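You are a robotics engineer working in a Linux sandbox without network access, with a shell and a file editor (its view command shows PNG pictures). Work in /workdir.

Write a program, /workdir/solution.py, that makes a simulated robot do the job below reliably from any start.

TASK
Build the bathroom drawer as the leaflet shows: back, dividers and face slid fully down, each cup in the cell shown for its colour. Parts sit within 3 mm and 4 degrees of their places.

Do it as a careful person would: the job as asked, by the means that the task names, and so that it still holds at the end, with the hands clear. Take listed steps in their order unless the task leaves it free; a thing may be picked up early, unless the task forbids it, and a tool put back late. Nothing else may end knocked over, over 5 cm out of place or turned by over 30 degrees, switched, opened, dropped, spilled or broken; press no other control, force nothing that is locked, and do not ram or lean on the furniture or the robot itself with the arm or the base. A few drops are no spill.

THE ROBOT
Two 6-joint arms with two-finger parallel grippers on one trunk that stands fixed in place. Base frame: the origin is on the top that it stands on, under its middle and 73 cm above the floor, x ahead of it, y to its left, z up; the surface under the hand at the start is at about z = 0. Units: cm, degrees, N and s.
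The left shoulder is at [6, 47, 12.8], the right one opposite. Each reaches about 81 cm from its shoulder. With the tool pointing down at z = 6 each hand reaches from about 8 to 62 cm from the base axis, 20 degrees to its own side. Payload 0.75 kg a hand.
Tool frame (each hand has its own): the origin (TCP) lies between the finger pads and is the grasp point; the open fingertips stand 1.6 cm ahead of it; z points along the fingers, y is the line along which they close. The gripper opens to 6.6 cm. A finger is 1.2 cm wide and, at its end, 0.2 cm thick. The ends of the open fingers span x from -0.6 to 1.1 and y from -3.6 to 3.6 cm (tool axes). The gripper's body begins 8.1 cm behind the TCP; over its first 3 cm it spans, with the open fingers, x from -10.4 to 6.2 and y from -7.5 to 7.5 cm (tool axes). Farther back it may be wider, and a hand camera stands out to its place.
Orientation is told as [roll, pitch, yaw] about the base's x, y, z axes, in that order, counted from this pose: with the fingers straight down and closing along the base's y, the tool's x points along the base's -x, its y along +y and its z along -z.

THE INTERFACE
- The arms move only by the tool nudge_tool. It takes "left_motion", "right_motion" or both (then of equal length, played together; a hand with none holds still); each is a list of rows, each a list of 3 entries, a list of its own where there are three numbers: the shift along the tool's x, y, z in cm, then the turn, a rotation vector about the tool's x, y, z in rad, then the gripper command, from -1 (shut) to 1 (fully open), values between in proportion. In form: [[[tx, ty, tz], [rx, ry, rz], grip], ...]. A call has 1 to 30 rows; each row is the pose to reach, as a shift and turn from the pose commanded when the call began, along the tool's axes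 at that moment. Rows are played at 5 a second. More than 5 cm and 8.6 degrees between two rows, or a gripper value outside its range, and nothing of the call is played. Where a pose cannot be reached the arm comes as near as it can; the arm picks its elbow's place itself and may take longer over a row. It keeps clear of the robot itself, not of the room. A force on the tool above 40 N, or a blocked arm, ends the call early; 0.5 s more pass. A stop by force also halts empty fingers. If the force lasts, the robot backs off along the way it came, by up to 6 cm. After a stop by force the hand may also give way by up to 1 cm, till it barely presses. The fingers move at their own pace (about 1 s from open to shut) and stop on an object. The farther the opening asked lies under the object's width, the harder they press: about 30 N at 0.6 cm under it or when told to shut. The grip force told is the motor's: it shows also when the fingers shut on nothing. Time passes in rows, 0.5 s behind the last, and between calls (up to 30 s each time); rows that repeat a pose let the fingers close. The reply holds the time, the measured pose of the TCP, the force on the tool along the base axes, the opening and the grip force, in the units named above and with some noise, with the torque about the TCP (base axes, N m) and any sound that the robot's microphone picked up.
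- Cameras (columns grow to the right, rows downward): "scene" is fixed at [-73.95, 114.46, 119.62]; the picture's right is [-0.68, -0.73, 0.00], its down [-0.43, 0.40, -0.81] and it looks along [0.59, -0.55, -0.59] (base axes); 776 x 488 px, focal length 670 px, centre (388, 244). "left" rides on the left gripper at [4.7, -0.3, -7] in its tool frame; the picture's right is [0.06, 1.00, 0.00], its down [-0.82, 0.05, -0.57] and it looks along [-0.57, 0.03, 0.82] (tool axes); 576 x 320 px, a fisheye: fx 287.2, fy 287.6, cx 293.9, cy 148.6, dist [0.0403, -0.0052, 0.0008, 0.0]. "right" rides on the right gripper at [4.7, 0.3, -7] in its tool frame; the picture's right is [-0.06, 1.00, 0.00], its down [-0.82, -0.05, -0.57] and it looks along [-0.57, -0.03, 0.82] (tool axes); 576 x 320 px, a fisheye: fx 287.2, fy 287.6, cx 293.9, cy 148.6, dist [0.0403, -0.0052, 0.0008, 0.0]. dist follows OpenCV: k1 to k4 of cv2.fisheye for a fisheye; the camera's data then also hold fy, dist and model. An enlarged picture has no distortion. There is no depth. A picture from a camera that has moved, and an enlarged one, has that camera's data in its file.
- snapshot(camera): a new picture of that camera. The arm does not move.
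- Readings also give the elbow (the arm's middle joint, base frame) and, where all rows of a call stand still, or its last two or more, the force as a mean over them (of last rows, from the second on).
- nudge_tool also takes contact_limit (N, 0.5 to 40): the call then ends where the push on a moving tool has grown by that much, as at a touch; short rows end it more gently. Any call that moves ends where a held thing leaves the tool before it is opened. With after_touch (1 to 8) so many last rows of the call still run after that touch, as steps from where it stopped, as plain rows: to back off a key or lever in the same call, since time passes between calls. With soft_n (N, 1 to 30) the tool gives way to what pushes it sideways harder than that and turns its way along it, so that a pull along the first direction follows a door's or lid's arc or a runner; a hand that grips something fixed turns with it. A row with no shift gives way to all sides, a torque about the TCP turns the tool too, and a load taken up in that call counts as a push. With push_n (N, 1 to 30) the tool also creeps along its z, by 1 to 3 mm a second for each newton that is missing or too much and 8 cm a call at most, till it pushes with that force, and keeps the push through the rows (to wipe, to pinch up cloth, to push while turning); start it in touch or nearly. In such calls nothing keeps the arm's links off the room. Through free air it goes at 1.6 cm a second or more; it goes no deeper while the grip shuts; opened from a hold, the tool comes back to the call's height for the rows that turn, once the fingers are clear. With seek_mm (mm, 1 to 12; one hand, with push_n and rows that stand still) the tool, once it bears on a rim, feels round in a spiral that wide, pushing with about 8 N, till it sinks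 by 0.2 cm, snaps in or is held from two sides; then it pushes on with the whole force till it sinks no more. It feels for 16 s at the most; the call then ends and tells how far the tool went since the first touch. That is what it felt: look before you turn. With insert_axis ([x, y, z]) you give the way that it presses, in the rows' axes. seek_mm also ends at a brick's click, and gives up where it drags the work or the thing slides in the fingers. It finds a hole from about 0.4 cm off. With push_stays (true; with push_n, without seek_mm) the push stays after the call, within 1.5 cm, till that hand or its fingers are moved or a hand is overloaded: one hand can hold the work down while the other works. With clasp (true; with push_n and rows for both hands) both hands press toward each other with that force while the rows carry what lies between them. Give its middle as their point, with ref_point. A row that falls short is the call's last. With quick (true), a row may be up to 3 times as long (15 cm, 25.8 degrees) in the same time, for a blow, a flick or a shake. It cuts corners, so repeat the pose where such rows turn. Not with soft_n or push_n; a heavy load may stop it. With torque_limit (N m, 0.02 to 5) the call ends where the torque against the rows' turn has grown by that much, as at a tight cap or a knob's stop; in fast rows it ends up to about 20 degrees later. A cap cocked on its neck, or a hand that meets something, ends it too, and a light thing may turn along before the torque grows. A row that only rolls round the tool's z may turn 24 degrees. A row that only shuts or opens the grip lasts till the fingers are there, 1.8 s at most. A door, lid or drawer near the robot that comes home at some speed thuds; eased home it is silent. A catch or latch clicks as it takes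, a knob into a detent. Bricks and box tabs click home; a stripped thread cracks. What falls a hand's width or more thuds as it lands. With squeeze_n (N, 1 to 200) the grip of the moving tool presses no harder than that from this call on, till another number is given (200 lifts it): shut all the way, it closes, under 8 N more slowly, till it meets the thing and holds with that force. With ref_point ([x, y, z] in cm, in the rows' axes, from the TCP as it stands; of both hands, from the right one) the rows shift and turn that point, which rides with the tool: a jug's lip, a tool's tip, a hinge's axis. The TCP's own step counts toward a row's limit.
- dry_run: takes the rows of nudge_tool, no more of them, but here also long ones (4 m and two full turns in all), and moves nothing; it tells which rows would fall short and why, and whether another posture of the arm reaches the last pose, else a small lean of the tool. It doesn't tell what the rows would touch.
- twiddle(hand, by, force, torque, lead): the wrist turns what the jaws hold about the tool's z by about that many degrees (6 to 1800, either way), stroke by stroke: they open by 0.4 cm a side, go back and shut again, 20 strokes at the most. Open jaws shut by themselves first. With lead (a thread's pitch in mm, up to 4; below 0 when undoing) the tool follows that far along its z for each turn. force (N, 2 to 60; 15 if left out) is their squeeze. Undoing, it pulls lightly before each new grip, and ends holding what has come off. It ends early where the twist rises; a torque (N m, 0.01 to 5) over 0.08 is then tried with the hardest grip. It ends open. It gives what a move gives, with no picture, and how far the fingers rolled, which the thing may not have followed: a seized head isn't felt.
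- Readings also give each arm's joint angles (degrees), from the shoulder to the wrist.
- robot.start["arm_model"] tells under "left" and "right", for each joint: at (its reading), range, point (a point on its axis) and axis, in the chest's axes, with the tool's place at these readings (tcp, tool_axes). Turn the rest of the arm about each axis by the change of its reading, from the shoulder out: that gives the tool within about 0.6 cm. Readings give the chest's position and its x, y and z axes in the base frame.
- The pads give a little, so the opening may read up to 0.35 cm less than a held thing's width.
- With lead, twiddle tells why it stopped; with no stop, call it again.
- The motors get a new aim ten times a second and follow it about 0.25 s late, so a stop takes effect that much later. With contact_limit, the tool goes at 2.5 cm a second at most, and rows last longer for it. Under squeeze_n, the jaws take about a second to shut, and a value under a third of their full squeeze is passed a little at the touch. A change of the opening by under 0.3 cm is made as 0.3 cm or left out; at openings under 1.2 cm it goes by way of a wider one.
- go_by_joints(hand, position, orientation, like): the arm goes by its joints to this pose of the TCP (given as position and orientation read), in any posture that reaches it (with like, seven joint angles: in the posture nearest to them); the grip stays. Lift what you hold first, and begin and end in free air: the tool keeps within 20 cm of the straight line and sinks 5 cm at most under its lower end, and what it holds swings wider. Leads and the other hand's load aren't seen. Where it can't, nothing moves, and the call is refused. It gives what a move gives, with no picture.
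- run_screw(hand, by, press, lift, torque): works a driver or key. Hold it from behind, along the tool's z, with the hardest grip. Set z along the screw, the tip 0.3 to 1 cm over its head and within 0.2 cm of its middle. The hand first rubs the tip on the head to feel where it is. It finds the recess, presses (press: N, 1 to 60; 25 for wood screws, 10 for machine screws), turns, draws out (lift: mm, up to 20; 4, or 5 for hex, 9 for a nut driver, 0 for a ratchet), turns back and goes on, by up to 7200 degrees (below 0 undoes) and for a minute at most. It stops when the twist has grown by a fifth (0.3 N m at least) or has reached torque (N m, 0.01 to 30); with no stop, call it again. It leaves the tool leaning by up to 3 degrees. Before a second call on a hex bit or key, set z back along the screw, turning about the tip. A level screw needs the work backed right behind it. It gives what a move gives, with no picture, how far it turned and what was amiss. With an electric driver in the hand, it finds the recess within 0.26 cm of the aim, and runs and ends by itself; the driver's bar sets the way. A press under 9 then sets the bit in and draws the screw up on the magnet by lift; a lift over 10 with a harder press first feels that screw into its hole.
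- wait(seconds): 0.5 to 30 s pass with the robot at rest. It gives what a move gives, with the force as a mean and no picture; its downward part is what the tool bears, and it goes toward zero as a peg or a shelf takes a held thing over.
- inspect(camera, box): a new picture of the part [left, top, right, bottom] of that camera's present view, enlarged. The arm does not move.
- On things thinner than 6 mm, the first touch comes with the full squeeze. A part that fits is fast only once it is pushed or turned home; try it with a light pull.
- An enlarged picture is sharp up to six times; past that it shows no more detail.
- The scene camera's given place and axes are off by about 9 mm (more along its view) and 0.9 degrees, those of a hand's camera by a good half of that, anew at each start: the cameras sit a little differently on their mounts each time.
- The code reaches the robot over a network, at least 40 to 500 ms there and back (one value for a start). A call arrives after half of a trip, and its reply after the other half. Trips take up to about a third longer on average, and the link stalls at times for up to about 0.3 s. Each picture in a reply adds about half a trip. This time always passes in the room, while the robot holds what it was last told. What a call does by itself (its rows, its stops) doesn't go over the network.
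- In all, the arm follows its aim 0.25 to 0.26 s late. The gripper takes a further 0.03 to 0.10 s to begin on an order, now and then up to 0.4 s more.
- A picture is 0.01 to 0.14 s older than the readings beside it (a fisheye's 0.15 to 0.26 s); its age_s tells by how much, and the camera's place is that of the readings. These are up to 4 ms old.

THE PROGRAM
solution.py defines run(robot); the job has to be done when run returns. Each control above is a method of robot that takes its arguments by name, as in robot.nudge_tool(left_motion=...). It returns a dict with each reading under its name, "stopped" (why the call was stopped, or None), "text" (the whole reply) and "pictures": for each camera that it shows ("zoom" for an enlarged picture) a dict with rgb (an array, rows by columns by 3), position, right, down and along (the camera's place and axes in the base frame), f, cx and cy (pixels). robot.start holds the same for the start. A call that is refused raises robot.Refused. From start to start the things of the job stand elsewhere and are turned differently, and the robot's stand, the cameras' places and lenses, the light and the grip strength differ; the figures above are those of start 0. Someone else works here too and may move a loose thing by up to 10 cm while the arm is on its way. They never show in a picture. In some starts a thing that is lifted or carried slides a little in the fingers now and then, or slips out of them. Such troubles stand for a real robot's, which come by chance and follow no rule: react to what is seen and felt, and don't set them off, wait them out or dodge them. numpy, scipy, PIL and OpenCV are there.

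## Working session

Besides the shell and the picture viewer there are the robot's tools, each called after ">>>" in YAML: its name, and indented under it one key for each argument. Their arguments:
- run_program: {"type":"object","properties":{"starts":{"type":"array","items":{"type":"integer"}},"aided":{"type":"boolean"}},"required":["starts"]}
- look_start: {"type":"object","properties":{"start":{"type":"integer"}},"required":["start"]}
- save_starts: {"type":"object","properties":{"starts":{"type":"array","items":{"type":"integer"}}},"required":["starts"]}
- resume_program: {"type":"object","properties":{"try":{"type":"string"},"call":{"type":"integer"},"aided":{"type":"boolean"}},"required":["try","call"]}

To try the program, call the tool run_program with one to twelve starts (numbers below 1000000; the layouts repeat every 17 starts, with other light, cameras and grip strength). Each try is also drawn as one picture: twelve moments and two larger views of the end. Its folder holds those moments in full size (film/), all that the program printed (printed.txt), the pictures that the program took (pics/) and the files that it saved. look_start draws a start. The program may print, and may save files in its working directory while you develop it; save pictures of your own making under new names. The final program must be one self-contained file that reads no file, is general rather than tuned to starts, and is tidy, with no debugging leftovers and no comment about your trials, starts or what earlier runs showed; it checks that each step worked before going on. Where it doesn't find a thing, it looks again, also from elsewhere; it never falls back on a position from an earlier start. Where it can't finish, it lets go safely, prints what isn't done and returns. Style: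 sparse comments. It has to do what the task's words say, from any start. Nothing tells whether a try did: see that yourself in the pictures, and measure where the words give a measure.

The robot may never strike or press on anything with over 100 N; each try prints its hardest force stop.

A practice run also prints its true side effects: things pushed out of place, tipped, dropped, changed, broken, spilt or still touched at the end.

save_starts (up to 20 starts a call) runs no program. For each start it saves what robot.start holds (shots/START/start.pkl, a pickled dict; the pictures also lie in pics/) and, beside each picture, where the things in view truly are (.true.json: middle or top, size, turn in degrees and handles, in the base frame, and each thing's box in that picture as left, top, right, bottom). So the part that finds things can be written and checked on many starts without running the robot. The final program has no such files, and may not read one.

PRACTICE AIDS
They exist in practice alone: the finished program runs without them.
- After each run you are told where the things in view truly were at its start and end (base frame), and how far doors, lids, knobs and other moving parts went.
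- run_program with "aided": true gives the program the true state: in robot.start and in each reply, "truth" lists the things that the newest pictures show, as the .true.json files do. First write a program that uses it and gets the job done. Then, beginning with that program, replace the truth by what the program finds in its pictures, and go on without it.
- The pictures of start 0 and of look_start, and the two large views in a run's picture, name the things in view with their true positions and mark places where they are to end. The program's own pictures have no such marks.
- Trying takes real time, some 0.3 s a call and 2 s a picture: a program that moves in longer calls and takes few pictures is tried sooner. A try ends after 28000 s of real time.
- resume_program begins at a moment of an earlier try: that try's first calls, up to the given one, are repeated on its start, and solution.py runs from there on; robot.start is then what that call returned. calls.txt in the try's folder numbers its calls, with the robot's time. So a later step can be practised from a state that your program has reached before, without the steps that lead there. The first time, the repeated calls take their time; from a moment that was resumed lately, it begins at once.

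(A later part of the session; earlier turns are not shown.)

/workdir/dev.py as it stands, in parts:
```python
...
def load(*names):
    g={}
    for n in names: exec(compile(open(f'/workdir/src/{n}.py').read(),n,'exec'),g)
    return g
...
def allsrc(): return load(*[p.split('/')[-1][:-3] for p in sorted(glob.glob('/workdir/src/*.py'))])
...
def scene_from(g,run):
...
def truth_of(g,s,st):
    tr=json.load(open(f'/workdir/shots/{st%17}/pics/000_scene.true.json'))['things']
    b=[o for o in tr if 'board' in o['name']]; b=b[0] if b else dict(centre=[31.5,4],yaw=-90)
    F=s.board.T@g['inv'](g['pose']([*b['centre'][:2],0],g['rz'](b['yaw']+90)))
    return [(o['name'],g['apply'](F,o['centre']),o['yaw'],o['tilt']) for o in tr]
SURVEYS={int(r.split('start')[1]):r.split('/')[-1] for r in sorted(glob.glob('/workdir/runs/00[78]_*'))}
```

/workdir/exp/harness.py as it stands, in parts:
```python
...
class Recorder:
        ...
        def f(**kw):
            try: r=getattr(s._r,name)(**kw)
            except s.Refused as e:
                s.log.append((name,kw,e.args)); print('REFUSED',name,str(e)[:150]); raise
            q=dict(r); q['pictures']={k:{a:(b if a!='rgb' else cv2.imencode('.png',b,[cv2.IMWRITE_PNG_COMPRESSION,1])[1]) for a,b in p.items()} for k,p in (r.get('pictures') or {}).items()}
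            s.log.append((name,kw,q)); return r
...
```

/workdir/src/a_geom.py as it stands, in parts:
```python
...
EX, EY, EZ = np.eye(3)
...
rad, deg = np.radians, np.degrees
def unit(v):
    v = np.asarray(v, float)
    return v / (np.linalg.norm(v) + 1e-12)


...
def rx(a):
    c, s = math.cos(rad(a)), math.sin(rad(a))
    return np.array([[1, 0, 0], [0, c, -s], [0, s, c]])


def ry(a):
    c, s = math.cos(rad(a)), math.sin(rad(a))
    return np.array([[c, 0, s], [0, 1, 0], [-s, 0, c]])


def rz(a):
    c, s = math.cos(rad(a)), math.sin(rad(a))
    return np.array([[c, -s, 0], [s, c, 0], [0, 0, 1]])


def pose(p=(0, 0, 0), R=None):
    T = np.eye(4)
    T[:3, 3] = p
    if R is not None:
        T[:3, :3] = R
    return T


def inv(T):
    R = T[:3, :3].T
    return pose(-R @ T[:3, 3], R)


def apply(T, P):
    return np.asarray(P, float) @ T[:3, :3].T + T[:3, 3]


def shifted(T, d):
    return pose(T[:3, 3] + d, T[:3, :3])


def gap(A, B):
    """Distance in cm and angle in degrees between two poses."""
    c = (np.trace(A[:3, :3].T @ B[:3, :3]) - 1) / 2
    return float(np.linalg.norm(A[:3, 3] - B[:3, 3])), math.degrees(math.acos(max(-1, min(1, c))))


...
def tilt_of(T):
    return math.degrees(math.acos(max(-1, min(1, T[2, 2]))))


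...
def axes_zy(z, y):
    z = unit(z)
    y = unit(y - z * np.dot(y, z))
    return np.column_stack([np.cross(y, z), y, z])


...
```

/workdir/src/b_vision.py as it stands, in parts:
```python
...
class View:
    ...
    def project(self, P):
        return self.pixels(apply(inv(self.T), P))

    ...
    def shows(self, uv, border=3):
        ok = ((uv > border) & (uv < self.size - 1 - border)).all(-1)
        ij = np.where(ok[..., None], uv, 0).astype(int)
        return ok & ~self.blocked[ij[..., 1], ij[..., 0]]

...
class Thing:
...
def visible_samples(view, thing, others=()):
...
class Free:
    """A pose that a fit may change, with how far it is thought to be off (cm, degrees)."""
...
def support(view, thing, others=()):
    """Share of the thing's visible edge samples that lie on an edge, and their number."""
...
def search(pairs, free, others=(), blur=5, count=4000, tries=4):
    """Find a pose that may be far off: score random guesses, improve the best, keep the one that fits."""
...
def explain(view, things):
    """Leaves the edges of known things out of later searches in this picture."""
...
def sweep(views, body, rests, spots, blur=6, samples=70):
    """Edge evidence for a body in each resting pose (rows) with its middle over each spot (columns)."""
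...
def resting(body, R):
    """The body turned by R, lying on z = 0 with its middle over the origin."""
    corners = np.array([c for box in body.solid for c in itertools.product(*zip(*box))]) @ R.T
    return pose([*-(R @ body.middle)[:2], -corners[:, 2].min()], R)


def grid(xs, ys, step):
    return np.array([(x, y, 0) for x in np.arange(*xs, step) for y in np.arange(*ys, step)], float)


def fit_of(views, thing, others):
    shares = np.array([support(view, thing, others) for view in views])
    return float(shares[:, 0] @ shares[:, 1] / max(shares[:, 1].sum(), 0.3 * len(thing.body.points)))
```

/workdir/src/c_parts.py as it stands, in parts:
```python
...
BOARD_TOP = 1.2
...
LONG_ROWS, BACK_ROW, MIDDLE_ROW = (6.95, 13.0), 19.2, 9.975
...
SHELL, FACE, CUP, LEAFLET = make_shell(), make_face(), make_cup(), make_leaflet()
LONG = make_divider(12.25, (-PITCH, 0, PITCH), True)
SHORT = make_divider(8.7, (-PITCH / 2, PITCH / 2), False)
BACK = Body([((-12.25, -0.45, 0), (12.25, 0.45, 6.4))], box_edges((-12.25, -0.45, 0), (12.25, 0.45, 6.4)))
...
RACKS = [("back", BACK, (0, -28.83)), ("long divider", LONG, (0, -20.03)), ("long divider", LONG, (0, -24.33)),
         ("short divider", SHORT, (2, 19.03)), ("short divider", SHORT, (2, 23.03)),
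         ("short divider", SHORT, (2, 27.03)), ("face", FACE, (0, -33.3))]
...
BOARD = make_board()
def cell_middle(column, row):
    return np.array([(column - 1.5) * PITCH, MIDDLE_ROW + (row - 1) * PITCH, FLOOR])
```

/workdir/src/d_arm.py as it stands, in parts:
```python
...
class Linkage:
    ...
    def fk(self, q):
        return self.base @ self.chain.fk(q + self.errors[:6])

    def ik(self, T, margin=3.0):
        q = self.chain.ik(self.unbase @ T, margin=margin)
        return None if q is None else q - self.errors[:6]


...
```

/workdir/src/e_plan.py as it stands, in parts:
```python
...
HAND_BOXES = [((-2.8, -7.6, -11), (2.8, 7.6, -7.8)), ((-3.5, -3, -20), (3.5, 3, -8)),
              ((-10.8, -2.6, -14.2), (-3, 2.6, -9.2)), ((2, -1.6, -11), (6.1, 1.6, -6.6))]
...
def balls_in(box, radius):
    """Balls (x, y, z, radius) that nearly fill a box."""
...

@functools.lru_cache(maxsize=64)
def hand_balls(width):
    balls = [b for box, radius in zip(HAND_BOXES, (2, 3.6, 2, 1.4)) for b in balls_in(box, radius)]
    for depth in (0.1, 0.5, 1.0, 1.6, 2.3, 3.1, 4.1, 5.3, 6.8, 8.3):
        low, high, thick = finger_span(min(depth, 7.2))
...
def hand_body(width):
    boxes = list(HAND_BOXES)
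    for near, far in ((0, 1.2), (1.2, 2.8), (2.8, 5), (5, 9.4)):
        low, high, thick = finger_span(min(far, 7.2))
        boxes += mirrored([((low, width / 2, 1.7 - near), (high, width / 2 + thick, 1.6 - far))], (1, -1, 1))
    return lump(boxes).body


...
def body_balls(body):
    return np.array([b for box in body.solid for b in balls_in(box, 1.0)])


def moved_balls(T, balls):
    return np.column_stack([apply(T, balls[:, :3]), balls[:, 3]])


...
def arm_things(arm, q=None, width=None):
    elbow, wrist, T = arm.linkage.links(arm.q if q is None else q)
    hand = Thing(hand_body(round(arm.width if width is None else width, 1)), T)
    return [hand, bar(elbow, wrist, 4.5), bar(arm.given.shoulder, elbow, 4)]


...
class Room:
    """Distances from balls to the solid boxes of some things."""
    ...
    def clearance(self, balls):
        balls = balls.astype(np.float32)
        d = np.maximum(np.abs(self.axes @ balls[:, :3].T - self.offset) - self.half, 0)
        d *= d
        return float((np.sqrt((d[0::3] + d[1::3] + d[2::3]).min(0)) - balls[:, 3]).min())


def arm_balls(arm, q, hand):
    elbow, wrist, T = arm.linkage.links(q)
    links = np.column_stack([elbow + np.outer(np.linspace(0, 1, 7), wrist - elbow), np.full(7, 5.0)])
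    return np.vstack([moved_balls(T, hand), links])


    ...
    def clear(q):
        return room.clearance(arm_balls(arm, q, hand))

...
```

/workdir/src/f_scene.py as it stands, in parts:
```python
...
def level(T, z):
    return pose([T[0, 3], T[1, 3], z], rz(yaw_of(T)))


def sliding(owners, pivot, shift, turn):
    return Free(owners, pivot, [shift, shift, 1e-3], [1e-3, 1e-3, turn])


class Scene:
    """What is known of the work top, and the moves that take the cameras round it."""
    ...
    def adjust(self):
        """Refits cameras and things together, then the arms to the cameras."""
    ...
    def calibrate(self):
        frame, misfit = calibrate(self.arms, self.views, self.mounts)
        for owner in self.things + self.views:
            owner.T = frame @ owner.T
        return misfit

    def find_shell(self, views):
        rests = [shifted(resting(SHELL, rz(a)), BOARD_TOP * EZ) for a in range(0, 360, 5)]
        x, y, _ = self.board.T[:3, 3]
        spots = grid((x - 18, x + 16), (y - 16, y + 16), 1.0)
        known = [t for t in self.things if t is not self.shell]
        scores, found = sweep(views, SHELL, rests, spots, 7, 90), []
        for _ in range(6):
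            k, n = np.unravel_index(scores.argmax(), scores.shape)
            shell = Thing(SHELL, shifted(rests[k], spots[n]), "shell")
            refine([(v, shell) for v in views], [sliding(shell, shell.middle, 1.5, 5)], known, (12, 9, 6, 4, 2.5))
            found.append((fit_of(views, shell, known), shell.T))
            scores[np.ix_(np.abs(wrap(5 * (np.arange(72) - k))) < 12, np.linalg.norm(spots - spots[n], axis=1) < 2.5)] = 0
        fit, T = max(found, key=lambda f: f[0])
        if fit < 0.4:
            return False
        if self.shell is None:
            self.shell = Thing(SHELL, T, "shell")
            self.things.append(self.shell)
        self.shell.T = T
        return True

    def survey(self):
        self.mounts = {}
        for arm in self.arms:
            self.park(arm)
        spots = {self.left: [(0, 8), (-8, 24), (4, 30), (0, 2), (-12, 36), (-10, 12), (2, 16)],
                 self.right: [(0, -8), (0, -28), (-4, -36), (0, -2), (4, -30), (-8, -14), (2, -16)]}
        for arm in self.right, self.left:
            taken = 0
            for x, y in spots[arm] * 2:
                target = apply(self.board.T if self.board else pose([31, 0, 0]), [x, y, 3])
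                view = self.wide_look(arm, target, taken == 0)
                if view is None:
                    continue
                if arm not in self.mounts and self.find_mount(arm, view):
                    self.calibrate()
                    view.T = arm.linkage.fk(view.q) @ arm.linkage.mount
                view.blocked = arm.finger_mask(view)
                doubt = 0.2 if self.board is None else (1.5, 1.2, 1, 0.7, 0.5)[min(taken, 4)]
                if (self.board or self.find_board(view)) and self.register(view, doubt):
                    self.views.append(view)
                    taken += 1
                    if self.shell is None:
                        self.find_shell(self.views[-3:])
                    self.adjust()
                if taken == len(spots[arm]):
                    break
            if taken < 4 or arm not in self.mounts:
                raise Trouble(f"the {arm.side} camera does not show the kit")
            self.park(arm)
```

View /workdir/view/m.png

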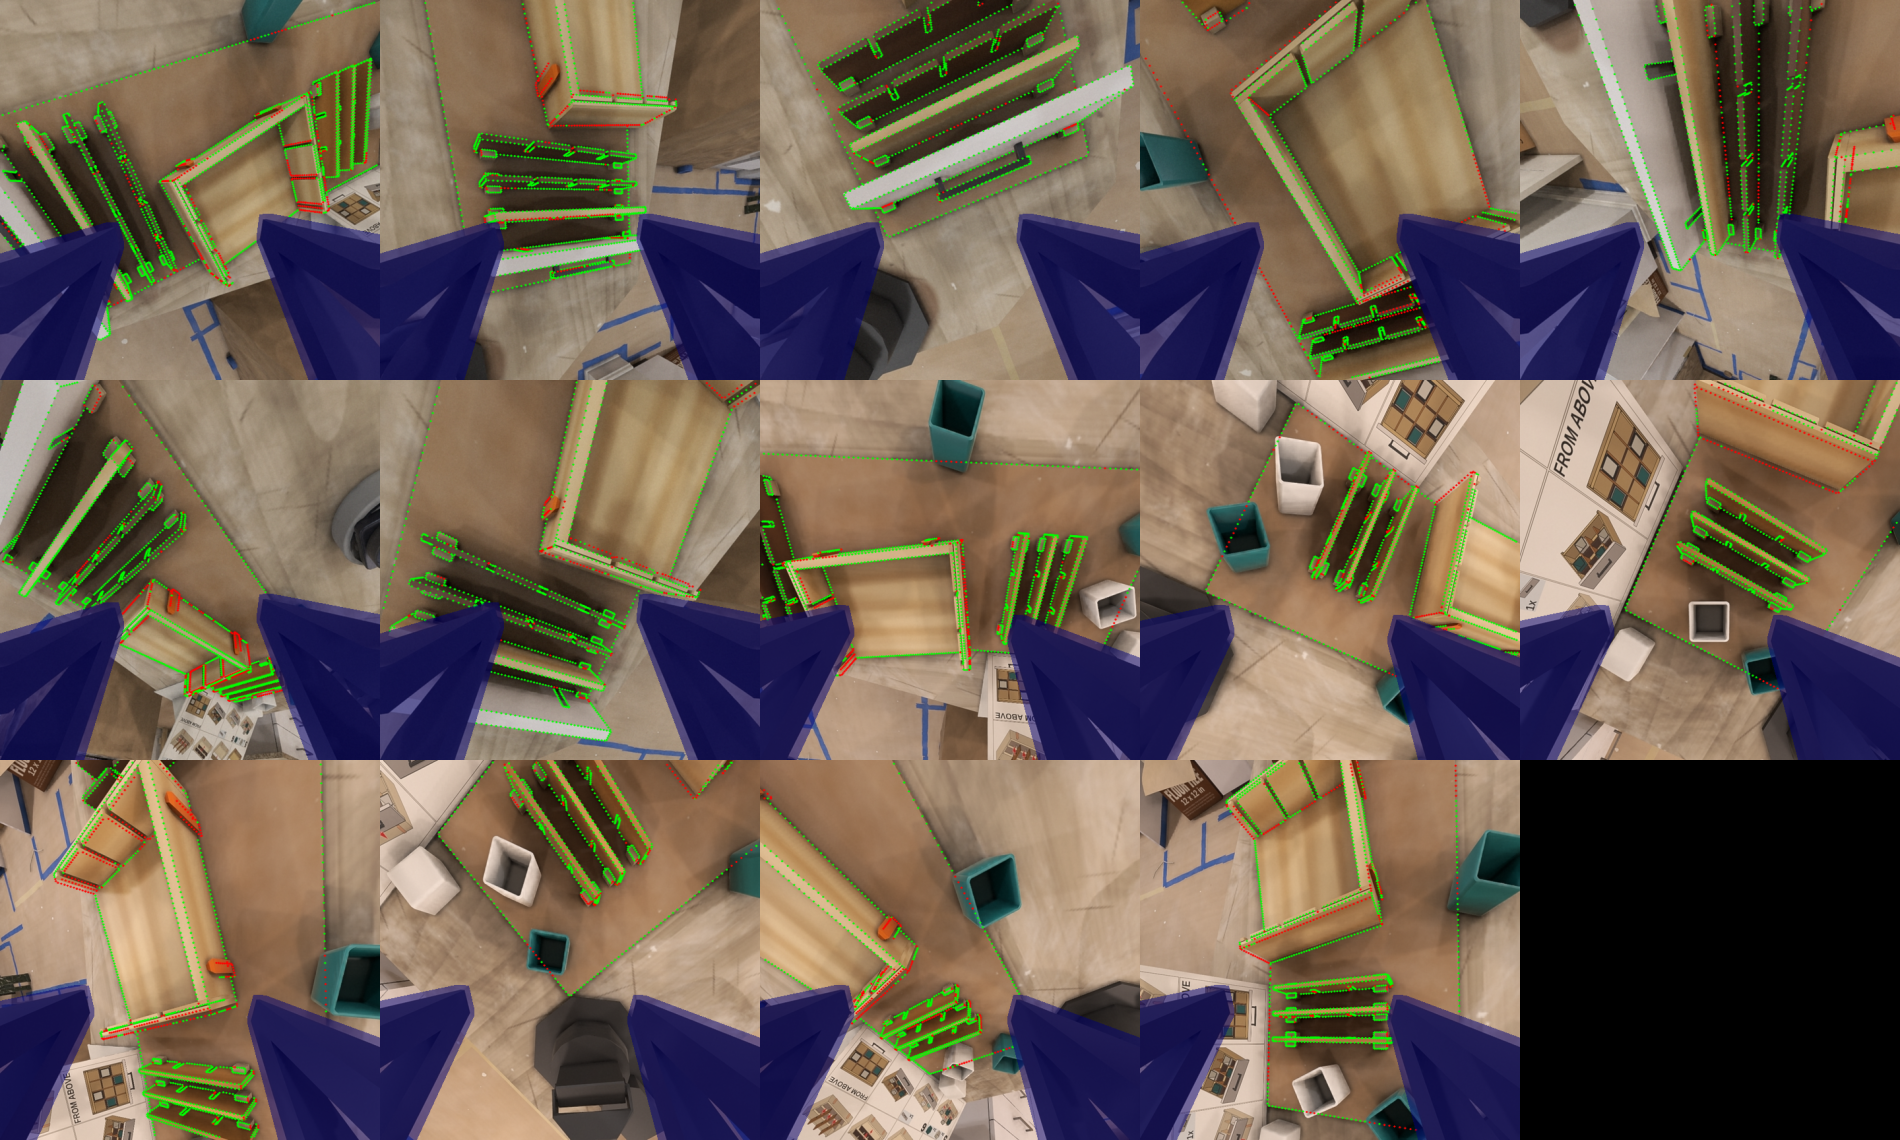

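```bash
cd /workdir && python - <<'E'
s=open('src/f_scene.py').read()
a=s.index("    def find_shell"); b=s.index("    def survey")
s=s[:a]+'''    def ground(self, points):
        inside = (np.abs(apply(inv(self.board.T), points)[..., :2]) < BOARD.high[:2]).all(-1)
        return np.where(inside, BOARD_TOP, 0.0)

    def candidates(self, views, body, rests, spots, count, apart, variants=3, blur=6):
        """The likeliest poses of a body, a few unlike ones for each of the best spots."""
        spots = spots + np.outer(self.ground(spots), EZ)
        scores, found = sweep(views, body, rests, spots, blur), []
        turns = np.array([[gap(a, b)[1] for b in rests] for a in rests])
        for _ in range(count):
            near = np.linalg.norm(spots - spots[scores.max(0).argmax()], axis=1) < apart
            local = scores * near
            for _ in range(variants):
                k, n = np.unravel_index(local.argmax(), local.shape)
                found.append(shifted(rests[k], spots[n]))
                local[turns[k] < 50] = 0
            scores[:, near] = 0
        return found

    def facing(self, views, point, count):
        """The pictures that show a point best."""
        def merit(view):
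            uv = view.project(point + 4 * np.vstack([np.eye(3), -np.eye(3)]))
            return view.shows(uv).mean() - np.linalg.norm(view.T[:3, 3] - point) / 150
        return sorted((v for v in views if v.shows(v.project(point))), key=merit)[::-1][:count]

    def find_shell(self, views):
        rests = [resting(SHELL, rz(a)) for a in range(0, 360, 5)]
        x, y, _ = self.board.T[:3, 3]
        known = [t for t in self.things if t.body is not SHELL]
        views, found = self.facing(views, np.array([x, y, 4]), 5) or views, []
        for view in views:
            explain(view, known)
        for T in self.candidates(views, SHELL, rests, grid((x - 14.5, x + 14.5), (y - 18, y + 18), 1.0), 3, 2, 3, 7):
            shell = Thing(SHELL, level(T, BOARD_TOP))
            found.append((search([(v, shell) for v in views], sliding(shell, shell.middle, 0.7, 2.5), known, 4, 600), shell.T))
        fit, T = max(found, key=lambda f: f[0])
        if fit < 0.42:
            return False
        if self.shell is None:
            self.shell = Thing(SHELL, T, "shell")
            self.things.append(self.shell)
        self.shell.T = T
        return True

    def find_loose(self, views, body, rests, spots, known, count, apart):
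        """Fitted poses of a loose body with their fits, best first."""
        for view in views:
            explain(view, known)
        found = []
        for T in self.candidates(views, body, rests, spots, count, apart):
            thing = Thing(body, T)
            best = self.facing(views, thing.middle, 3)
            turn = 9 if body is CUP else 4
            search([(v, thing) for v in best], Free(thing, thing.middle, [0.6, 0.6, 0.4], turn), known, 4, 1200, 2)
            found.append((fit_of(self.facing(views, thing.middle, 4), thing, known), thing))
        return sorted(found, key=lambda f: -f[0])

'''+s[b:]
open('src/f_scene.py','w').write(s)
s=open('src/b_vision.py').read()
s=s.replace("shares = np.array([support(view, thing, others) for view in views])","shares = np.array([(0, 0)] + [support(view, thing, others) for view in views])")
open('src/b_vision.py','w').write(s)
E
cat > exp/t2.py <<'E'
import sys; sys.path[:0]=['/workdir']
from dev import *
g=allsrc(); globals().update({k:v for k,v in g.items() if not k.startswith('__')})
np.set_printoptions(precision=1)
for st in [int(a) for a in sys.argv[1:]] or sorted(SURVEYS):
    s=scene_from(g,SURVEYS[st]); tr=truth_of(g,s,st); t0=time.time()
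    old=s.shell.T; s.find_shell(s.views); 
    for v in s.views: v.T=v.arm.linkage.fk(v.q)@v.arm.linkage.mount
    s.adjust()
    sh=[t for t in tr if 'shell' in t[0]][0]
    print(st,'shell err',np.round(10*(apply(s.shell.T,[0,10.05,3.5])-sh[1]),1),'moved',np.round(gap(old,s.shell.T),2),'fit %.2f'%fit_of(s.views,s.shell,s.things),'misfit',s.calibrate().max().round(1),round(time.time()-t0,1))
    t0=time.time()
    rests=[resting(CUP,rz(a)) for a in range(0,90,15)]+[resting(CUP,rz(a)@ry(88)) for a in range(0,360,15)]
    views=[v for v in s.views if v.arm is s.left]
    F=s.find_loose(views,CUP,rests,grid((6,48),(0,56),0.8),s.things,7,4)
    cups=[t for t in tr if 'cup' in t[0]]; line=''; seen=[]
    for fit,t in F:
        d=[np.linalg.norm(t.middle-c[1]) for c in cups]; k=int(np.argmin(d))
        dup=any(np.linalg.norm(t.middle-m)<3.5 for m in seen); seen.append(t.middle)
        if dup and d[k]>3: continue
        if dup:
            if abs(tilt_of(t.T)-cups[k][3])>15: line+=f' [{k}:{fit:.2f} t{tilt_of(t.T):.0f}]'
        elif d[k]<3: line+=f' {k}:{fit:.2f} d{d[k]:.1f} t{tilt_of(t.T):.0f}/{cups[k][3]}'
        else: line+=f' X:{fit:.2f}'
    print('  ',line,round(time.time()-t0,1))
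E
python exp/t2.py
```

```text
0 shell err [ 0.5 -0.1  0. ] moved [0.5 0.1] fit 0.79 misfit 0.4 20.7
    2:0.75 d0.1 t3/0 3:0.67 d0.0 t1/0 0:0.67 d0.2 t17/18 1:0.65 d0.1 t89/88 [2:0.49 t84] [2:0.48 t94] [0:0.48 t78] X:0.47 [0:0.47 t85] [3:0.46 t96] [3:0.43 t104] X:0.41 X:0.37 [1:0.36 t112] 8.9
1 shell err [ 0.3 -0.3  0. ] moved [0. 0.] fit 0.77 misfit 0.6 22.4
    1:0.73 d0.0 t0/0 0:0.67 d0.1 t2/0 3:0.66 d0.0 t0/0 X:0.51 [1:0.49 t84] [0:0.47 t101] [3:0.46 t92] X:0.44 [0:0.42 t91] [1:0.41 t93] [3:0.38 t97] X:0.37 X:0.35 X:0.27 8.9
3 shell err [-0.2  0.3 -0. ] moved [0. 0.] fit 0.77 misfit 0.8 23.3
    0:0.74 d0.0 t0/0 2:0.67 d0.1 t0/0 3:0.64 d0.1 t2/0 1:0.60 d0.8 t87/88 [3:0.50 t91] [3:0.48 t92] X:0.47 [2:0.43 t93] [2:0.40 t86] [0:0.40 t100] X:0.38 X:0.37 [0:0.36 t100] [3:0.27 t92] [3:0.26 t78] 10.8
4 shell err [ 0.1 -0.5  0. ] moved [ 20.7 180. ] fit 0.75 misfit 0.9 24.2
    3:0.84 d0.6 t89/88 1:0.74 d0.0 t0/0 0:0.70 d0.1 t0/0 2:0.64 d0.1 t0/0 [1:0.49 t95] [0:0.47 t93] [2:0.46 t102] [1:0.45 t85] [1:0.44 t85] X:0.44 [1:0.43 t93] [3:0.43 t4] X:0.43 X:0.43 [0:0.42 t104] [2:0.40 t82] 10.6
5 shell err [ 0.2 -0.2 -0. ] moved [0. 0.] fit 0.75 misfit 1.4 26.0
    1:0.77 d0.1 t17/17 0:0.71 d0.0 t19/19 3:0.69 d0.0 t1/0 2:0.68 d0.0 t0/0 [2:0.57 t98] [1:0.43 t84] [3:0.42 t95] [2:0.41 t83] [1:0.41 t75] [0:0.40 t86] X:0.39 [0:0.38 t66] [3:0.38 t84] X:0.37 X:0.35 12.8
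6 shell err [-0.3 -0.   0. ] moved [0. 0.] fit 0.74 misfit 1.7 25.6
    0:0.62 d0.0 t0/0 1:0.62 d0.2 t89/88 3:0.58 d0.2 t0/0 2:0.55 d0.2 t1/0 [3:0.51 t94] [2:0.47 t112] X:0.46 [0:0.44 t93] [0:0.43 t92] [3:0.41 t85] [2:0.41 t93] [0:0.36 t100] X:0.32 X:0.30 12.8
9 shell err [ 0.2 -0.4  0. ] moved [0.5 0. ] fit 0.77 misfit 2.2 30.4
    1:0.79 d0.0 t0/0 0:0.73 d0.1 t1/0 2:0.72 d0.0 t0/0 3:0.69 d0.0 t1/0 [0:0.48 t92] X:0.47 [1:0.45 t97] [3:0.43 t103] [1:0.41 t100] [2:0.41 t100] [0:0.39 t99] X:0.39 [3:0.37 t95] X:0.32 12.9
10 shell err [-0.3 -0.2  0. ] moved [0.5 0. ] fit 0.79 misfit 0.5 25.2
    0:0.75 d0.1 t22/22 3:0.71 d0.1 t1/0 1:0.70 d0.0 t0/0 2:0.57 d0.3 t85/88 [1:0.57 t90] [3:0.50 t96] [1:0.45 t83] [3:0.43 t86] X:0.42 [0:0.37 t89] [0:0.34 t101] X:0.34 X:0.32 X:0.31 12.0
11 shell err [-0.4 -0.2  0. ] moved [0. 0.] fit 0.79 misfit 1.2 28.2
    X:0.90 1:0.75 d0.0 t0/0 0:0.72 d0.1 t24/24 2:0.65 d0.1 t1/0 3:0.61 d0.4 t87/88 [2:0.55 t83] [1:0.49 t86] X:0.47 [1:0.44 t100] [3:0.43 t3] X:0.42 [2:0.39 t82] [0:0.33 t79] [0:0.30 t99] 12.3
12 shell err [-0.4 -0.1  0. ] moved [0. 0.] fit 0.79 misfit 0.9 26.4
    1:0.74 d0.1 t0/0 0:0.72 d0.7 t85/88 3:0.69 d0.1 t0/0 2:0.63 d0.2 t0/0 [2:0.54 t104] X:0.50 [2:0.47 t85] [0:0.46 t4] [3:0.45 t93] [1:0.41 t90] X:0.40 [3:0.39 t86] [1:0.39 t101] X:0.37 7.0
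13 shell err [ 0.5 -0.6  0. ] moved [0.  0.1] fit 0.77 misfit 0.6 21.4
    1:0.76 d0.1 t0/0 2:0.68 d0.1 t1/0 3:0.65 d0.1 t0/0 0:0.62 d0.2 t1/0 [2:0.43 t91] [2:0.43 t86] [3:0.42 t85] [1:0.41 t85] [1:0.39 t105] [0:0.35 t101] [3:0.35 t101] [0:0.32 t94] X:0.32 X:0.31 X:0.27 X:0.27 9.1
14 shell err [ 0.4 -0.2  0. ] moved [0.5 0. ] fit 0.72 misfit 0.6 21.6
    3:0.74 d0.1 t0/0 1:0.73 d0.1 t1/0 0:0.73 d0.0 t20/20 2:0.72 d0.1 t0/0 [1:0.61 t80] [1:0.57 t91] [3:0.54 t78] [0:0.51 t92] [2:0.50 t96] [0:0.49 t114] X:0.46 X:0.45 [2:0.45 t79] X:0.41 [3:0.37 t88] 8.1
15 shell err [-0.9  0.8  0. ] moved [0. 0.] fit 0.78 misfit 0.7 19.2
    2:0.82 d0.2 t0/0 1:0.73 d0.2 t0/0 0:0.71 d0.2 t0/0 3:0.70 d0.1 t1/0 [1:0.55 t94] [0:0.51 t103] [0:0.50 t93] [3:0.50 t89] [3:0.49 t93] [2:0.48 t84] X:0.46 [1:0.40 t83] [2:0.40 t87] X:0.32 X:0.29 7.5
16 shell err [-0.5  0.2 -0. ] moved [0. 0.] fit 0.75 misfit 0.6 21.3
    1:0.65 d0.1 t0/0 0:0.59 d0.1 t0/0 3:0.57 d0.1 t0/0 2:0.56 d0.1 t0/0 [1:0.50 t87] [2:0.47 t94] [0:0.42 t93] [1:0.40 t90] [2:0.36 t104] [3:0.35 t95] [3:0.34 t103] [0:0.34 t95] X:0.32 X:0.31 [3:0.29 t96] X:0.26 7.7
```

```bash
cd /workdir && cat > exp/t3.py <<'E'
import sys; sys.path[:0]=['/workdir']
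from dev import *
g=allsrc(); globals().update({k:v for k,v in g.items() if not k.startswith('__')})
np.set_printoptions(precision=1)
out={}
for st in [int(a) for a in sys.argv[1:]] or sorted(SURVEYS):
    s=scene_from(g,SURVEYS[st]); tr=truth_of(g,s,st); t0=time.time()
    face=[t for t in s.things if t.name=='face'][0]; known=[t for t in s.things if t is not face]
    f0=fit_of(s.views,face,s.things); line=f'{st} rackfit {f0:.2f} '
    ft=[t for t in tr if 'face' in t[0]][0]
    if st in (0,1,3,9,13,16):
        rests=[resting(FACE,rz(a)@rx(t)) for a in range(0,360,6) for t in (0,65,80,105,124,-90)]
        views=s.facing(s.views,face.middle,4)
        x,y,_=face.middle
        F=s.find_loose(views,FACE,rests,grid((x-13,x+13),(y-15,y+12),1.2),known,3,3)
        line+=' '.join(f'{f:.2f}:d{np.linalg.norm(t.middle-ft[1]):.1f},t{tilt_of(t.T):.0f}' for f,t in F)+f' | {ft[3]} {time.time()-t0:.0f}s'
        out[st]=inv(s.board.T)@F[0][1].T
    t0=time.time()
    for v in s.views: explain(v,s.things)
    R=ry(-60)@rz(-90)
    rests=[pose([*-(rz(a)@R@LEAFLET.middle)[:2],0.33],rz(a)@R) for a in range(-15,16,3)]
    spots=grid((48,68),(-50,60),0.8)
    sc=sweep(s.views,LEAFLET,rests,spots,6,120); k,n=np.unravel_index(sc.argmax(),sc.shape)
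    L=Thing(LEAFLET,shifted(rests[k],spots[n])); vs=sorted(s.views,key=lambda v:-len(visible_samples(v,L,s.things)))[:4]
    f=search([(v,L) for v in vs],sliding(L,L.middle,.6,2),s.things,4,600)
    print(line,' leaflet',round(sc.max(),2),round(f,2),L.T[:3,3],[t for t in tr if 'leaf' in t[0]][0][1][1].round(1),round(time.time()-t0))
pickle.dump(out,open('exp/faces.pkl','wb'))
E
python exp/t3.py
```

```text
0 rackfit 0.10 0.90:d0.1,t124 0.79:d0.1,t56 0.61:d5.0,t56 0.61:d5.0,t124 0.56:d6.0,t124 0.56:d6.0,t56 0.31:d4.7,t67 0.27:d6.0,t99 0.22:d3.4,t49 | 124 15s  leaflet 0.51 0.7 [47.1 41.7  0.3] 41.7 2
1 rackfit 0.14 0.93:d0.1,t75 0.77:d0.1,t105 0.64:d5.0,t105 0.62:d5.0,t75 0.57:d2.6,t105 0.50:d6.0,t75 0.49:d4.9,t105 0.36:d5.2,t102 0.32:d4.3,t79 | 75 19s  leaflet 0.55 0.66 [47.1 41.9  0.3] 42.0 4
3 rackfit 0.11 0.89:d0.0,t0 0.62:d5.0,t0 0.60:d6.1,t0 0.60:d2.5,t0 0.49:d4.7,t0 0.43:d8.0,t0 0.26:d4.4,t92 0.26:d4.7,t91 0.22:d8.6,t91 | 0 14s  leaflet 0.25 0.29 [47.7 21.5  0.3] 31.8 3
4 rackfit 0.79   leaflet 0.36 0.34 [47.9 26.1  0.3] 32.2 3
5 rackfit 0.84   leaflet 0.47 0.69 [47.4 42.6  0.3] 42.6 3
6 rackfit 0.85   leaflet 0.44 0.58 [47.2 32.1  0.3] 32.2 3
9 rackfit 0.09 0.83:d0.0,t0 0.58:d3.3,t0 0.53:d5.0,t0 0.53:d2.8,t0 0.52:d3.1,t0 0.46:d5.6,t0 0.30:d5.3,t84 0.29:d4.7,t83 0.25:d3.9,t85 | 0 14s  leaflet 0.55 0.67 [47.6 41.9  0.3] 41.7 3
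10 rackfit 0.87   leaflet 0.49 0.64 [47.6 42.   0.3] 42.1 5
11 rackfit 0.81   leaflet 0.53 0.7 [46.8 42.6  0.3] 42.8 3
12 rackfit 0.88   leaflet 0.29 0.18 [52.2 22.1  0.3] 32.2 3
13 rackfit 0.07 0.94:d0.1,t124 0.80:d0.1,t56 0.71:d6.1,t124 0.71:d6.1,t56 0.65:d5.0,t124 0.61:d5.0,t57 0.51:d5.3,t71 0.43:d1.8,t55 0.41:d6.1,t72 | 124 14s  leaflet 0.55 0.69 [47.3 42.   0.3] 42.1 2
14 rackfit 0.79   leaflet 0.44 0.68 [46.8 42.4  0.3] 42.6 4
15 rackfit 0.85   leaflet 0.42 0.66 [47.7 37.1  0.3] 37.3 3
16 rackfit 0.14 0.83:d0.1,t0 0.64:d5.0,t0 0.59:d7.4,t0 0.50:d9.2,t0 0.43:d2.2,t4 0.36:d3.7,t100 0.30:d5.8,t10 0.27:d9.2,t97 0.15:d9.7,t79 | 0 16s  leaflet 0.24 0.15 [57.2 17.7  0.3] 32.4 3
```

```bash
cd /workdir && cat > src/g_grasp.py <<'E'


# ---------------------------------------------------------------- choosing grips

class Grip:
    """The tool's pose in a body's frame; `inserts` tells whether the part can be put in with it."""

    def __init__(self, point, approach, across, width, cost, inserts=False, give=0.0):
        self.T = pose(point, axes_zy(approach, across))
        self.width, self.cost, self.inserts, self.give = width, cost, inserts, give
        self.opening = round(min(6.6, width + 1.5 + 0.04 * abs(give)), 1)


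WEIGHT = {LONG: 0.4, SHORT: 0.3, BACK: 0.85, FACE: 2.8, CUP: 0.3}


def plate_grips(body):
    (_, near, _), (half, far, height) = body.solid[0]
    thick, y, heavy = far - near, (near + far) / 2, WEIGHT[body]
    depth = 0.45 if body is FACE else 0.9
    offsets = {LONG: (1.6, 3, 4.4, 7.8, 10), SHORT: (0, 1.3, 4.7, 6.5)}.get(body, (0, 2, 4, 6.3, 10.8))
    offsets = sorted({s * x for x in offsets for s in (-1, 1)})
    grips = []
    for side in (-1, 1):
        for x, tilt in itertools.product(offsets, (0, 12, -12, 24, -24, 36, -36, 50, -50, 65, -65)):
            cost = (0.08 + 0.12 * heavy) * abs(x) + 0.3 * (tilt / 20) ** 2
            grips.append(Grip((x, y, height - depth), ry(tilt) @ -EZ, side * EY, thick, cost, True))
            grips.append(Grip((x, y, 0.9), ry(tilt) @ EZ, side * EY, thick, cost + 0.5))
        for end, z, tilt in itertools.product((-1, 1), (0.3, 0.7), (0, 30, -30)):
            grips.append(Grip((end * (half - 1), y, z * height), ry(tilt) @ EX * -end, side * EY, thick, 1.5 + 1.6 * heavy))
        if height < 6.5:
            for x, face, tilt in itertools.product(offsets, (-1, 1), (0, 20, -20)):
                approach = rz(tilt) @ EY * face
                point = np.array([x, y + face * (thick / 2 - 0.08 - 0.55 * abs(approach[0])), height / 2]) - 1.62 * approach
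                grips.append(Grip(point, approach, side * EZ, height, 3 + 0.2 * abs(x) + abs(tilt) / 15))
    return grips


def cup_grips():
    grips = []
    for quarter, side in itertools.product(range(4), (-1, 1)):
        turn = rz(90 * quarter)
        for tilt in (0, 12, 24, 36, 48):
            if tilt or quarter < 2:
                approach = turn @ ry(tilt) @ -EZ
                grips.append(Grip(np.array([0, 0, 4.75 + tilt / 250]) - 1.2 * approach, approach, turn @ EY * side, 5.15,
                                  0.3 * (tilt / 20) ** 2, True))
        for tilt, z in itertools.product((45, 60, 75, 90, 110, 135, 160, 180), (1.8, 3.3, 4.6)):
            approach = turn @ ry(tilt) @ -EZ
            grips.append(Grip(np.array([0, 0, z]) - 0.6 * approach, approach, turn @ EY * side, 4.85 + z / 18, 1 + tilt / 200))
    return grips


@functools.lru_cache(maxsize=None)
def grips_of(body):
    """All grips in which the open hand is clear of the body itself."""
    room = Room([Thing(body, np.eye(4))])
    grips = cup_grips() if body is CUP else plate_grips(body)
    for grip in grips:
        balls = moved_balls(grip.T, hand_balls(grip.opening))
        grip.clear = room.clearance(balls[:PALM_BALLS]) > 0.7 and room.clearance(balls[PALM_BALLS:]) > 0.02
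    return sorted((g for g in grips if g.clear), key=lambda g: g.cost)


def strain(arm, q):
    """How much a posture is to be shunned: a stretched elbow, joints near their ends, a straight wrist."""
    bend = q[2] - arm.given.crank
    return (max(0, 45 - bend) / 22) ** 2 + max(0, 14 - arm.linkage.chain.room(q)) / 12 + max(0, 28 - q[4]) / 15


def reach_cost(arm, poses, opening, room, margin=0.2):
    """Cost of passing the hand through these poses, or infinity."""
    qs, tightest = [], 9
    for T in poses:
        q = arm.linkage.ik(T, 3.5)
        if q is None or (qs and np.abs(q - qs[-1]).max() > 50):
            return math.inf
        qs.append(q)
    for q in qs:
        balls = arm_balls(arm, q, hand_balls(opening))
        tightest = min(tightest, room.clearance(balls))
        if tightest < margin:
            return math.inf
    return max(strain(arm, q) for q in qs) + max(0, 1 - tightest)


def backed(T, distance):
    return T @ pose([0, 0, -distance])


@functools.lru_cache(maxsize=200000)
def hands_apart(a, b):
    """Clearance between two hands on one body, also while either comes or goes."""
    room = Room([Thing(hand_body(b.opening), backed(b.T, d)) for d in (0, 3)])
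    return room.clearance(np.vstack([moved_balls(backed(a.T, d), hand_balls(a.opening)) for d in (0, 3)]))


def twist_on(grip, body, R):
    """Torque of the body's weight on a grip, weighted by how badly fingers bear it."""
    torque = grip.T[:3, :3].T @ np.cross(body.middle - grip.T[:3, 3], R.T @ -EZ) * WEIGHT[body]
    return float(np.linalg.norm(torque * [0.3, 1, 0.5]))


MEETING_TURNS = [rz(a) @ ry(b) @ rx(c) for a in range(0, 360, 20) for b in (0, 20, -20, 45, -45, 80, -80)
                 for c in (0, 30, -30, 60, -60, 90, -90, 135, -135, 180)]


def meeting(body, giver, given, taker, taken, room):
    """A pose in the air where both hands can hold the body, with its cost."""
    span = unit(taker.given.shoulder - giver.given.shoulder)
    between, options = (given.T[:3, 3] + taken.T[:3, 3]) / 2, []
    for R in MEETING_TURNS:
        a, b = R @ given.T[:3, 2], R @ taken.T[:3, 2]
        if a @ span > -0.25 and b @ span < 0.25 and max(a[2], b[2]) < 0.35:
            options.append((0.15 * (twist_on(given, body, R) + twist_on(taken, body, R)) + 0.5 * (b - a) @ span, R))
    best = math.inf, None
    for cost, R in sorted(options, key=lambda o: o[0])[:40]:
        for x, y, z in itertools.product((27, 21, 33), (0, 6, -6), (17, 22, 28)):
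            T = pose(np.array([x, y, z]) - R @ between, R)
            qs = [arm.linkage.ik(backed(T @ grip.T, d), 8) for arm, grip in ((giver, given), (taker, taken)) for d in (0, 7)]
            if any(q is None for q in qs) or max(np.abs(qs[0] - qs[1]).max(), np.abs(qs[2] - qs[3]).max()) > 40:
                continue
            total = cost + strain(giver, qs[0]) + strain(taker, qs[2]) + 0.05 * z
            if total >= best[0]:
                continue
            first, second = arm_balls(giver, qs[0], hand_balls(given.opening)), arm_balls(taker, qs[2], hand_balls(taken.opening))
            if (room.clearance(np.vstack([first, second, moved_balls(T, body_balls(body))])) > 3
                    and Room(arm_things(giver, qs[0])[1:]).clearance(second) > 3
                    and Room(arm_things(taker, qs[2])[1:]).clearance(first) > 3):
                best = total, T
    return best


class Goal:
    """A place in the shell for a part, in each of the turns that come to the same."""

    def __init__(self, name, body, point, turns, lift, colour=None):
        self.name, self.body, self.lift, self.colour = name, body, lift, colour
        self.poses = [pose(point, rz(a)) for a in turns]


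def release_height(body, grip, T, room):
    """How far over its seat a part has to be let go for the fingers to stay clear."""
    for height in (0, 0.6, 1.2, 1.8, 2.2) if body is CUP else (0,):
        if room.clearance(moved_balls(shifted(T, height * EZ) @ grip.T, hand_balls(parting(grip)))) > 0.22:
            return height
    return None


def parting(grip):
    return round(min(6.6, grip.width + 0.8), 1)


def placing(arm, grip, goal, shell, room):
    """Cost, seat (in the shell's frame) and release height of the best way to put the part in with this grip."""
    best = math.inf, None, None
    for seat in goal.poses if grip.inserts else ():
        T = shell.T @ seat
        if arm.linkage.ik(T @ grip.T) is None:
            continue
        height = release_height(goal.body, grip, T, room)
        if height is not None:
            low = shifted(T, height * EZ) @ grip.T
            poses = [backed(low, 4), low, shifted(T, goal.lift / 2 * EZ) @ grip.T, shifted(T, (goal.lift + 1.5) * EZ) @ grip.T]
            cost = reach_cost(arm, poses, parting(grip), room) + 0.4 * height + grip.cost
            best = min(best, (cost, seat, height), key=lambda b: b[0])
    return best


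def picking(arm, grip, thing, room):
    T = thing.T @ grip.T
    margin = 0.02 if grip.cost >= 3 else 0.25
    return reach_cost(arm, [backed(T, 6), backed(T, 3), T, shifted(T, 4 * EZ)], grip.opening, room, margin) + grip.cost


HANDOVER, HAND_GAP = 4.0, 1.2


def best_chain(body, firsts, lasts, room):
    """The cheapest way from a first hold to a last one through at most two handovers.

    Holds are (cost, arm, grip); returns the cost and a list of (arm, grip, meeting pose)."""
    firsts, lasts = sorted(firsts, key=lambda h: h[0])[:40], sorted(lasts, key=lambda h: h[0])[:40]
    best = math.inf, None

    @functools.lru_cache(maxsize=None)
    def passing(giver, given, taken):
        return meeting(body, giver, given, giver.other, taken, room)

    def chains():
        pairs = sorted(((a[0] + b[0], a, b) for a in firsts for b in lasts), key=lambda p: p[0])
        for cost, (_, arm, grip), (_, last_arm, last) in pairs:
            if arm is not last_arm and hands_apart(grip, last) > HAND_GAP:
                yield cost + HANDOVER + max(0, 2.5 - hands_apart(grip, last)), [(arm, grip), (last_arm, last)]
        for cost, (_, arm, grip), (_, last_arm, last) in [p for p in pairs if p[1][1] is p[2][1]][:25]:
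            fitting = (g for g in grips_of(body) if hands_apart(grip, g) > HAND_GAP + 0.5 and hands_apart(g, last) > HAND_GAP + 0.5)
            for middle in itertools.islice(fitting, 4):
                yield cost + middle.cost + 2 * HANDOVER, [(arm, grip), (arm.other, middle), (arm, last)]

    for tried, (cost, holds) in enumerate(sorted(chains(), key=lambda c: c[0])):
        if cost >= best[0] or tried >= (6 if best[1] else 60):
            break
        steps = [holds[0] + (None,)]
        for (giver, given), (taker, taken) in zip(holds, holds[1:]):
            extra, T = passing(giver, given, taken)
            cost += extra
            steps.append((taker, taken, T))
            if T is None:
                break
        best = min(best, (cost, steps), key=lambda b: b[0])
    return best
E
python - <<'E'
s=open('/workdir/src/e_plan.py').read()
s=s.replace('''@functools.lru_cache(maxsize=64)
def hand_balls(width):
    balls = [b for box, radius in zip(HAND_BOXES, (2, 3.6, 2, 1.4)) for b in balls_in(box, radius)]
''','''PALM = [b for box, radius in zip(HAND_BOXES, (2, 3.6, 2, 1.4)) for b in balls_in(box, radius)]
PALM_BALLS = len(PALM)


@functools.lru_cache(maxsize=64)
def hand_balls(width):
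    balls = list(PALM)
''')
open('/workdir/src/e_plan.py','w').write(s)
E
cat > exp/t4.py <<'E'
import sys; sys.path[:0]=['/workdir']
from dev import *
g=allsrc(); globals().update({k:v for k,v in g.items() if not k.startswith('__')})
FA=pickle.load(open('exp/faces.pkl','rb'))
def layout(st):
    class R: start=pickle.load(open(f'shots/{st}/start.pkl','rb'))
    s=Scene(R); s.unseen=[]
    tr=json.load(open(f'shots/{st}/pics/000_scene.true.json'))['things']
    b=[o for o in tr if 'board' in o['name']]; b=b[0] if b else dict(centre=[31.5,4],yaw=-90)
    s.board=Thing(BOARD,pose([*b['centre'][:2],0],rz(b['yaw']+90)),'board')
    s.things=[s.board]+[Thing(body,s.board.T@pose([x,y,1.2]),n) for n,body,(x,y) in RACKS]
    if st in FA: s.things[-1].T=s.board.T@FA[st]
    for o in tr:
        c=np.array(o['centre'])
        if 'shell' in o['name']: s.shell=Thing(SHELL,pose([c[0],c[1],1.2],rz(o['yaw']))@pose([0,-10.05,0]),'shell'); s.things.append(s.shell)
        if 'leaflet' in o['name']: s.things.append(Thing(LEAFLET,pose([47.27,c[1],.33],ry(-60)@rz(-90)),'leaflet'))
        if 'cup' in o['name']:
            R=rz(o['yaw'])@ry(o['tilt'] if o['tilt']>45 else 0); s.things.append(Thing(CUP,pose(c-R@CUP.middle,R),'cup'))
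    return s
def desc(arm,g,body):
    d=g.T[:3,2]; return f"{arm.side[0]}({g.T[0,3]:.0f},{g.T[2,3]:.0f};{deg(np.arccos(-d[2])):.0f})"
if __name__=='__main__':
  print({k:len(grips_of(b)) for k,b in dict(L=LONG,S=SHORT,B=BACK,F=FACE,C=CUP).items()})
  for st in [int(a) for a in sys.argv[1:]] or range(17):
    s=layout(st); t0=time.time()
    goals=[Goal('B',BACK,(0,19.2,.6),(0,180),6.4)]+[Goal('L',LONG,(0,y,.6),(0,180),6.4) for y in LONG_ROWS]+[Goal('S',SHORT,(x,9.975,.6),(90,270),6.4) for x in (-6.05,0,6.05)]
    goals+=[Goal('C',CUP,cell_middle(*c),(0,90,180,270),6.4) for c in((0,0),(3,2),(0,2),(3,0))]+[Goal('F',FACE,(0,0,0),(0,),7)]
    done=[]; line=f'{st}:'
    for goal in goals:
        thing=[t for t in s.things if t.body is goal.body and t not in done][0]
        room=Room([s.stands]+[t for t in s.things if t is not thing])
        P={(a,gr):picking(a,gr,thing,room) for a in s.arms for gr in grips_of(goal.body)}
        Q={(a,gr):placing(a,gr,goal,s.shell,room)[0] for a in s.arms for gr in grips_of(goal.body)}
        k=min(P,key=lambda k:P[k]+Q[k]); c=P[k]+Q[k]; txt=desc(*k,goal.body)
        if c>4:
            c2,steps=best_chain(goal.body,[(v,*k) for k,v in P.items() if v<99],[(v,*k) for k,v in Q.items() if v<99],room)
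            if c2<c: c=c2; txt='>'.join(desc(a,gr,goal.body) for a,gr,_ in steps)
        if c>99: txt=f'NONE(p{min(P.values()):.0f},q{min(Q.values()):.0f})'
        line+=f' {goal.name}{c:.0f}'+(':'+txt if c>2.5 else '')
        thing.T=s.shell.T@goal.poses[0]; done.append(thing)
    print(line,f'{time.time()-t0:.0f}s')
E
python exp/t4.py
```

```text
{'L': 444, 'S': 340, 'B': 404, 'F': 290, 'C': 228}
0: B0 L2 L0 S0 S0 S0 C5:l(-0,6;48) C5:l(-1,6;48) Cinf:NONE(p0,qinf) C5:l(1,6;48) F7:r(0,1;180)>l(0,9;24) 10s
1: Binf:NONE(p0,q0) L1 Linf:NONE(p0,q0) S0 S0 S0 Cinf:NONE(p0,q3) C5:l(-0,6;48) C5:l(1,6;48) Cinf:NONE(p0,q3) Finf:NONE(pinf,q1) 6s
2: Binf:NONE(p0,q0) L0 Linf:NONE(p0,q0) S0 S0 S2 Cinf:NONE(p0,q3) C5:l(0,6;48) C5:l(1,6;48) Cinf:NONE(p0,q4) F1 6s
3: B0 L0 L0 S1 S0 S0 C5:l(1,6;48) Cinf:NONE(p1,q3) Cinf:NONE(p0,q3) C5:l(1,6;48) F11:r(-4,9;24)>l(2,9;36) 9s
4: B1 L0 L0 S0 S0 S1 C14:r(-0,6;36)>l(1,2;110)>r(-0,6;48) C5:l(-0,6;48) Cinf:NONE(p0,qinf) C10:l(-1,2;90)>r(1,6;48) F1 9s
5: Binf:NONE(p0,q0) L2 Linf:NONE(p0,q0) S0 S0 S1 Cinf:NONE(p0,q4) C5:l(0,6;48) C5:l(1,6;48) Cinf:NONE(p0,q3) F1 8s
6: B1 L0 L0 S2 Sinf:NONE(p0,q0) Sinf:NONE(p0,q0) C5:r(-0,6;48) C9:l(-1,2;110)>r(0,6;48) C5:l(1,6;48) Cinf:NONE(p0,q3) F1 10s
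7: B3:r(2,6;24) L0 L1 S0 S0 S0 C5:l(-1,6;48) C5:l(1,6;48) C7:l(1,6;48) Cinf:NONE(p0,q3) F1 12s
8: B0 L0 L0 S2 S2 S3:l(5,4;24) Cinf:NONE(p0,q3) C5:l(0,6;48) Cinf:NONE(p0,qinf) Cinf:NONE(p0,q3) F1 5s
9: B0 L1 L0 S0 S0 S0 C15:l(0,6;0)>r(1,2;110)>l(0,6;48) C6:l(1,6;48) Cinf:NONE(p0,q3) C5:l(0,6;48) F3:r(0,9;36) 11s
10: B5:r(-4,6;36) L1 L1 S0 S0 S4:l(-5,4;24) C5:l(0,6;48) C5:l(1,6;48) C15:l(-1,5;75)>r(-0,1;135)>l(1,6;48) Cinf:NONE(p0,q3) F1 10s
11: B2 L1 L1 S0 S0 S1 C5:r(1,6;48) C5:l(-0,6;48) C5:l(1,6;48) C5:l(-1,6;48) F1 10s
12: B0 L0 L0 S0 S2 S8:l(-6,4;24)>r(5,4;24) C10:l(-1,2;110)>r(0,6;48) C5:l(0,6;48) C6:l(0,6;48) Cinf:NONE(p0,q3) F1 10s
13: Binf:NONE(p0,q0) L0 L3:r(-2,4;24) S0 S0 S1 Cinf:NONE(p0,q3) C5:l(-1,6;48) C5:l(1,6;48) C6:r(0,6;48) F7:r(0,1;180)>l(0,9;36) 13s
14: B1 L1 L1 Sinf:NONE(pinf,q0) S0 S0 C5:l(1,6;48) C5:l(-0,6;48) C5:l(-1,6;48) C5:l(1,6;48) F7:r(-4,9;50) 12s
15: B2 L0 L0 S2 S0 S0 C14:l(0,6;0)>r(0,2;110)>l(-1,6;48) Cinf:NONE(p0,qinf) Cinf:NONE(p0,q3) C5:l(-1,6;48) F1 5s
16: B0 L0 L0 S3:l(0,4;24) S1 S0 C5:l(-0,6;48) Cinf:NONE(p0,q3) Cinf:NONE(p0,q3) C5:l(0,6;48) F3:r(0,9;24) 5s
```

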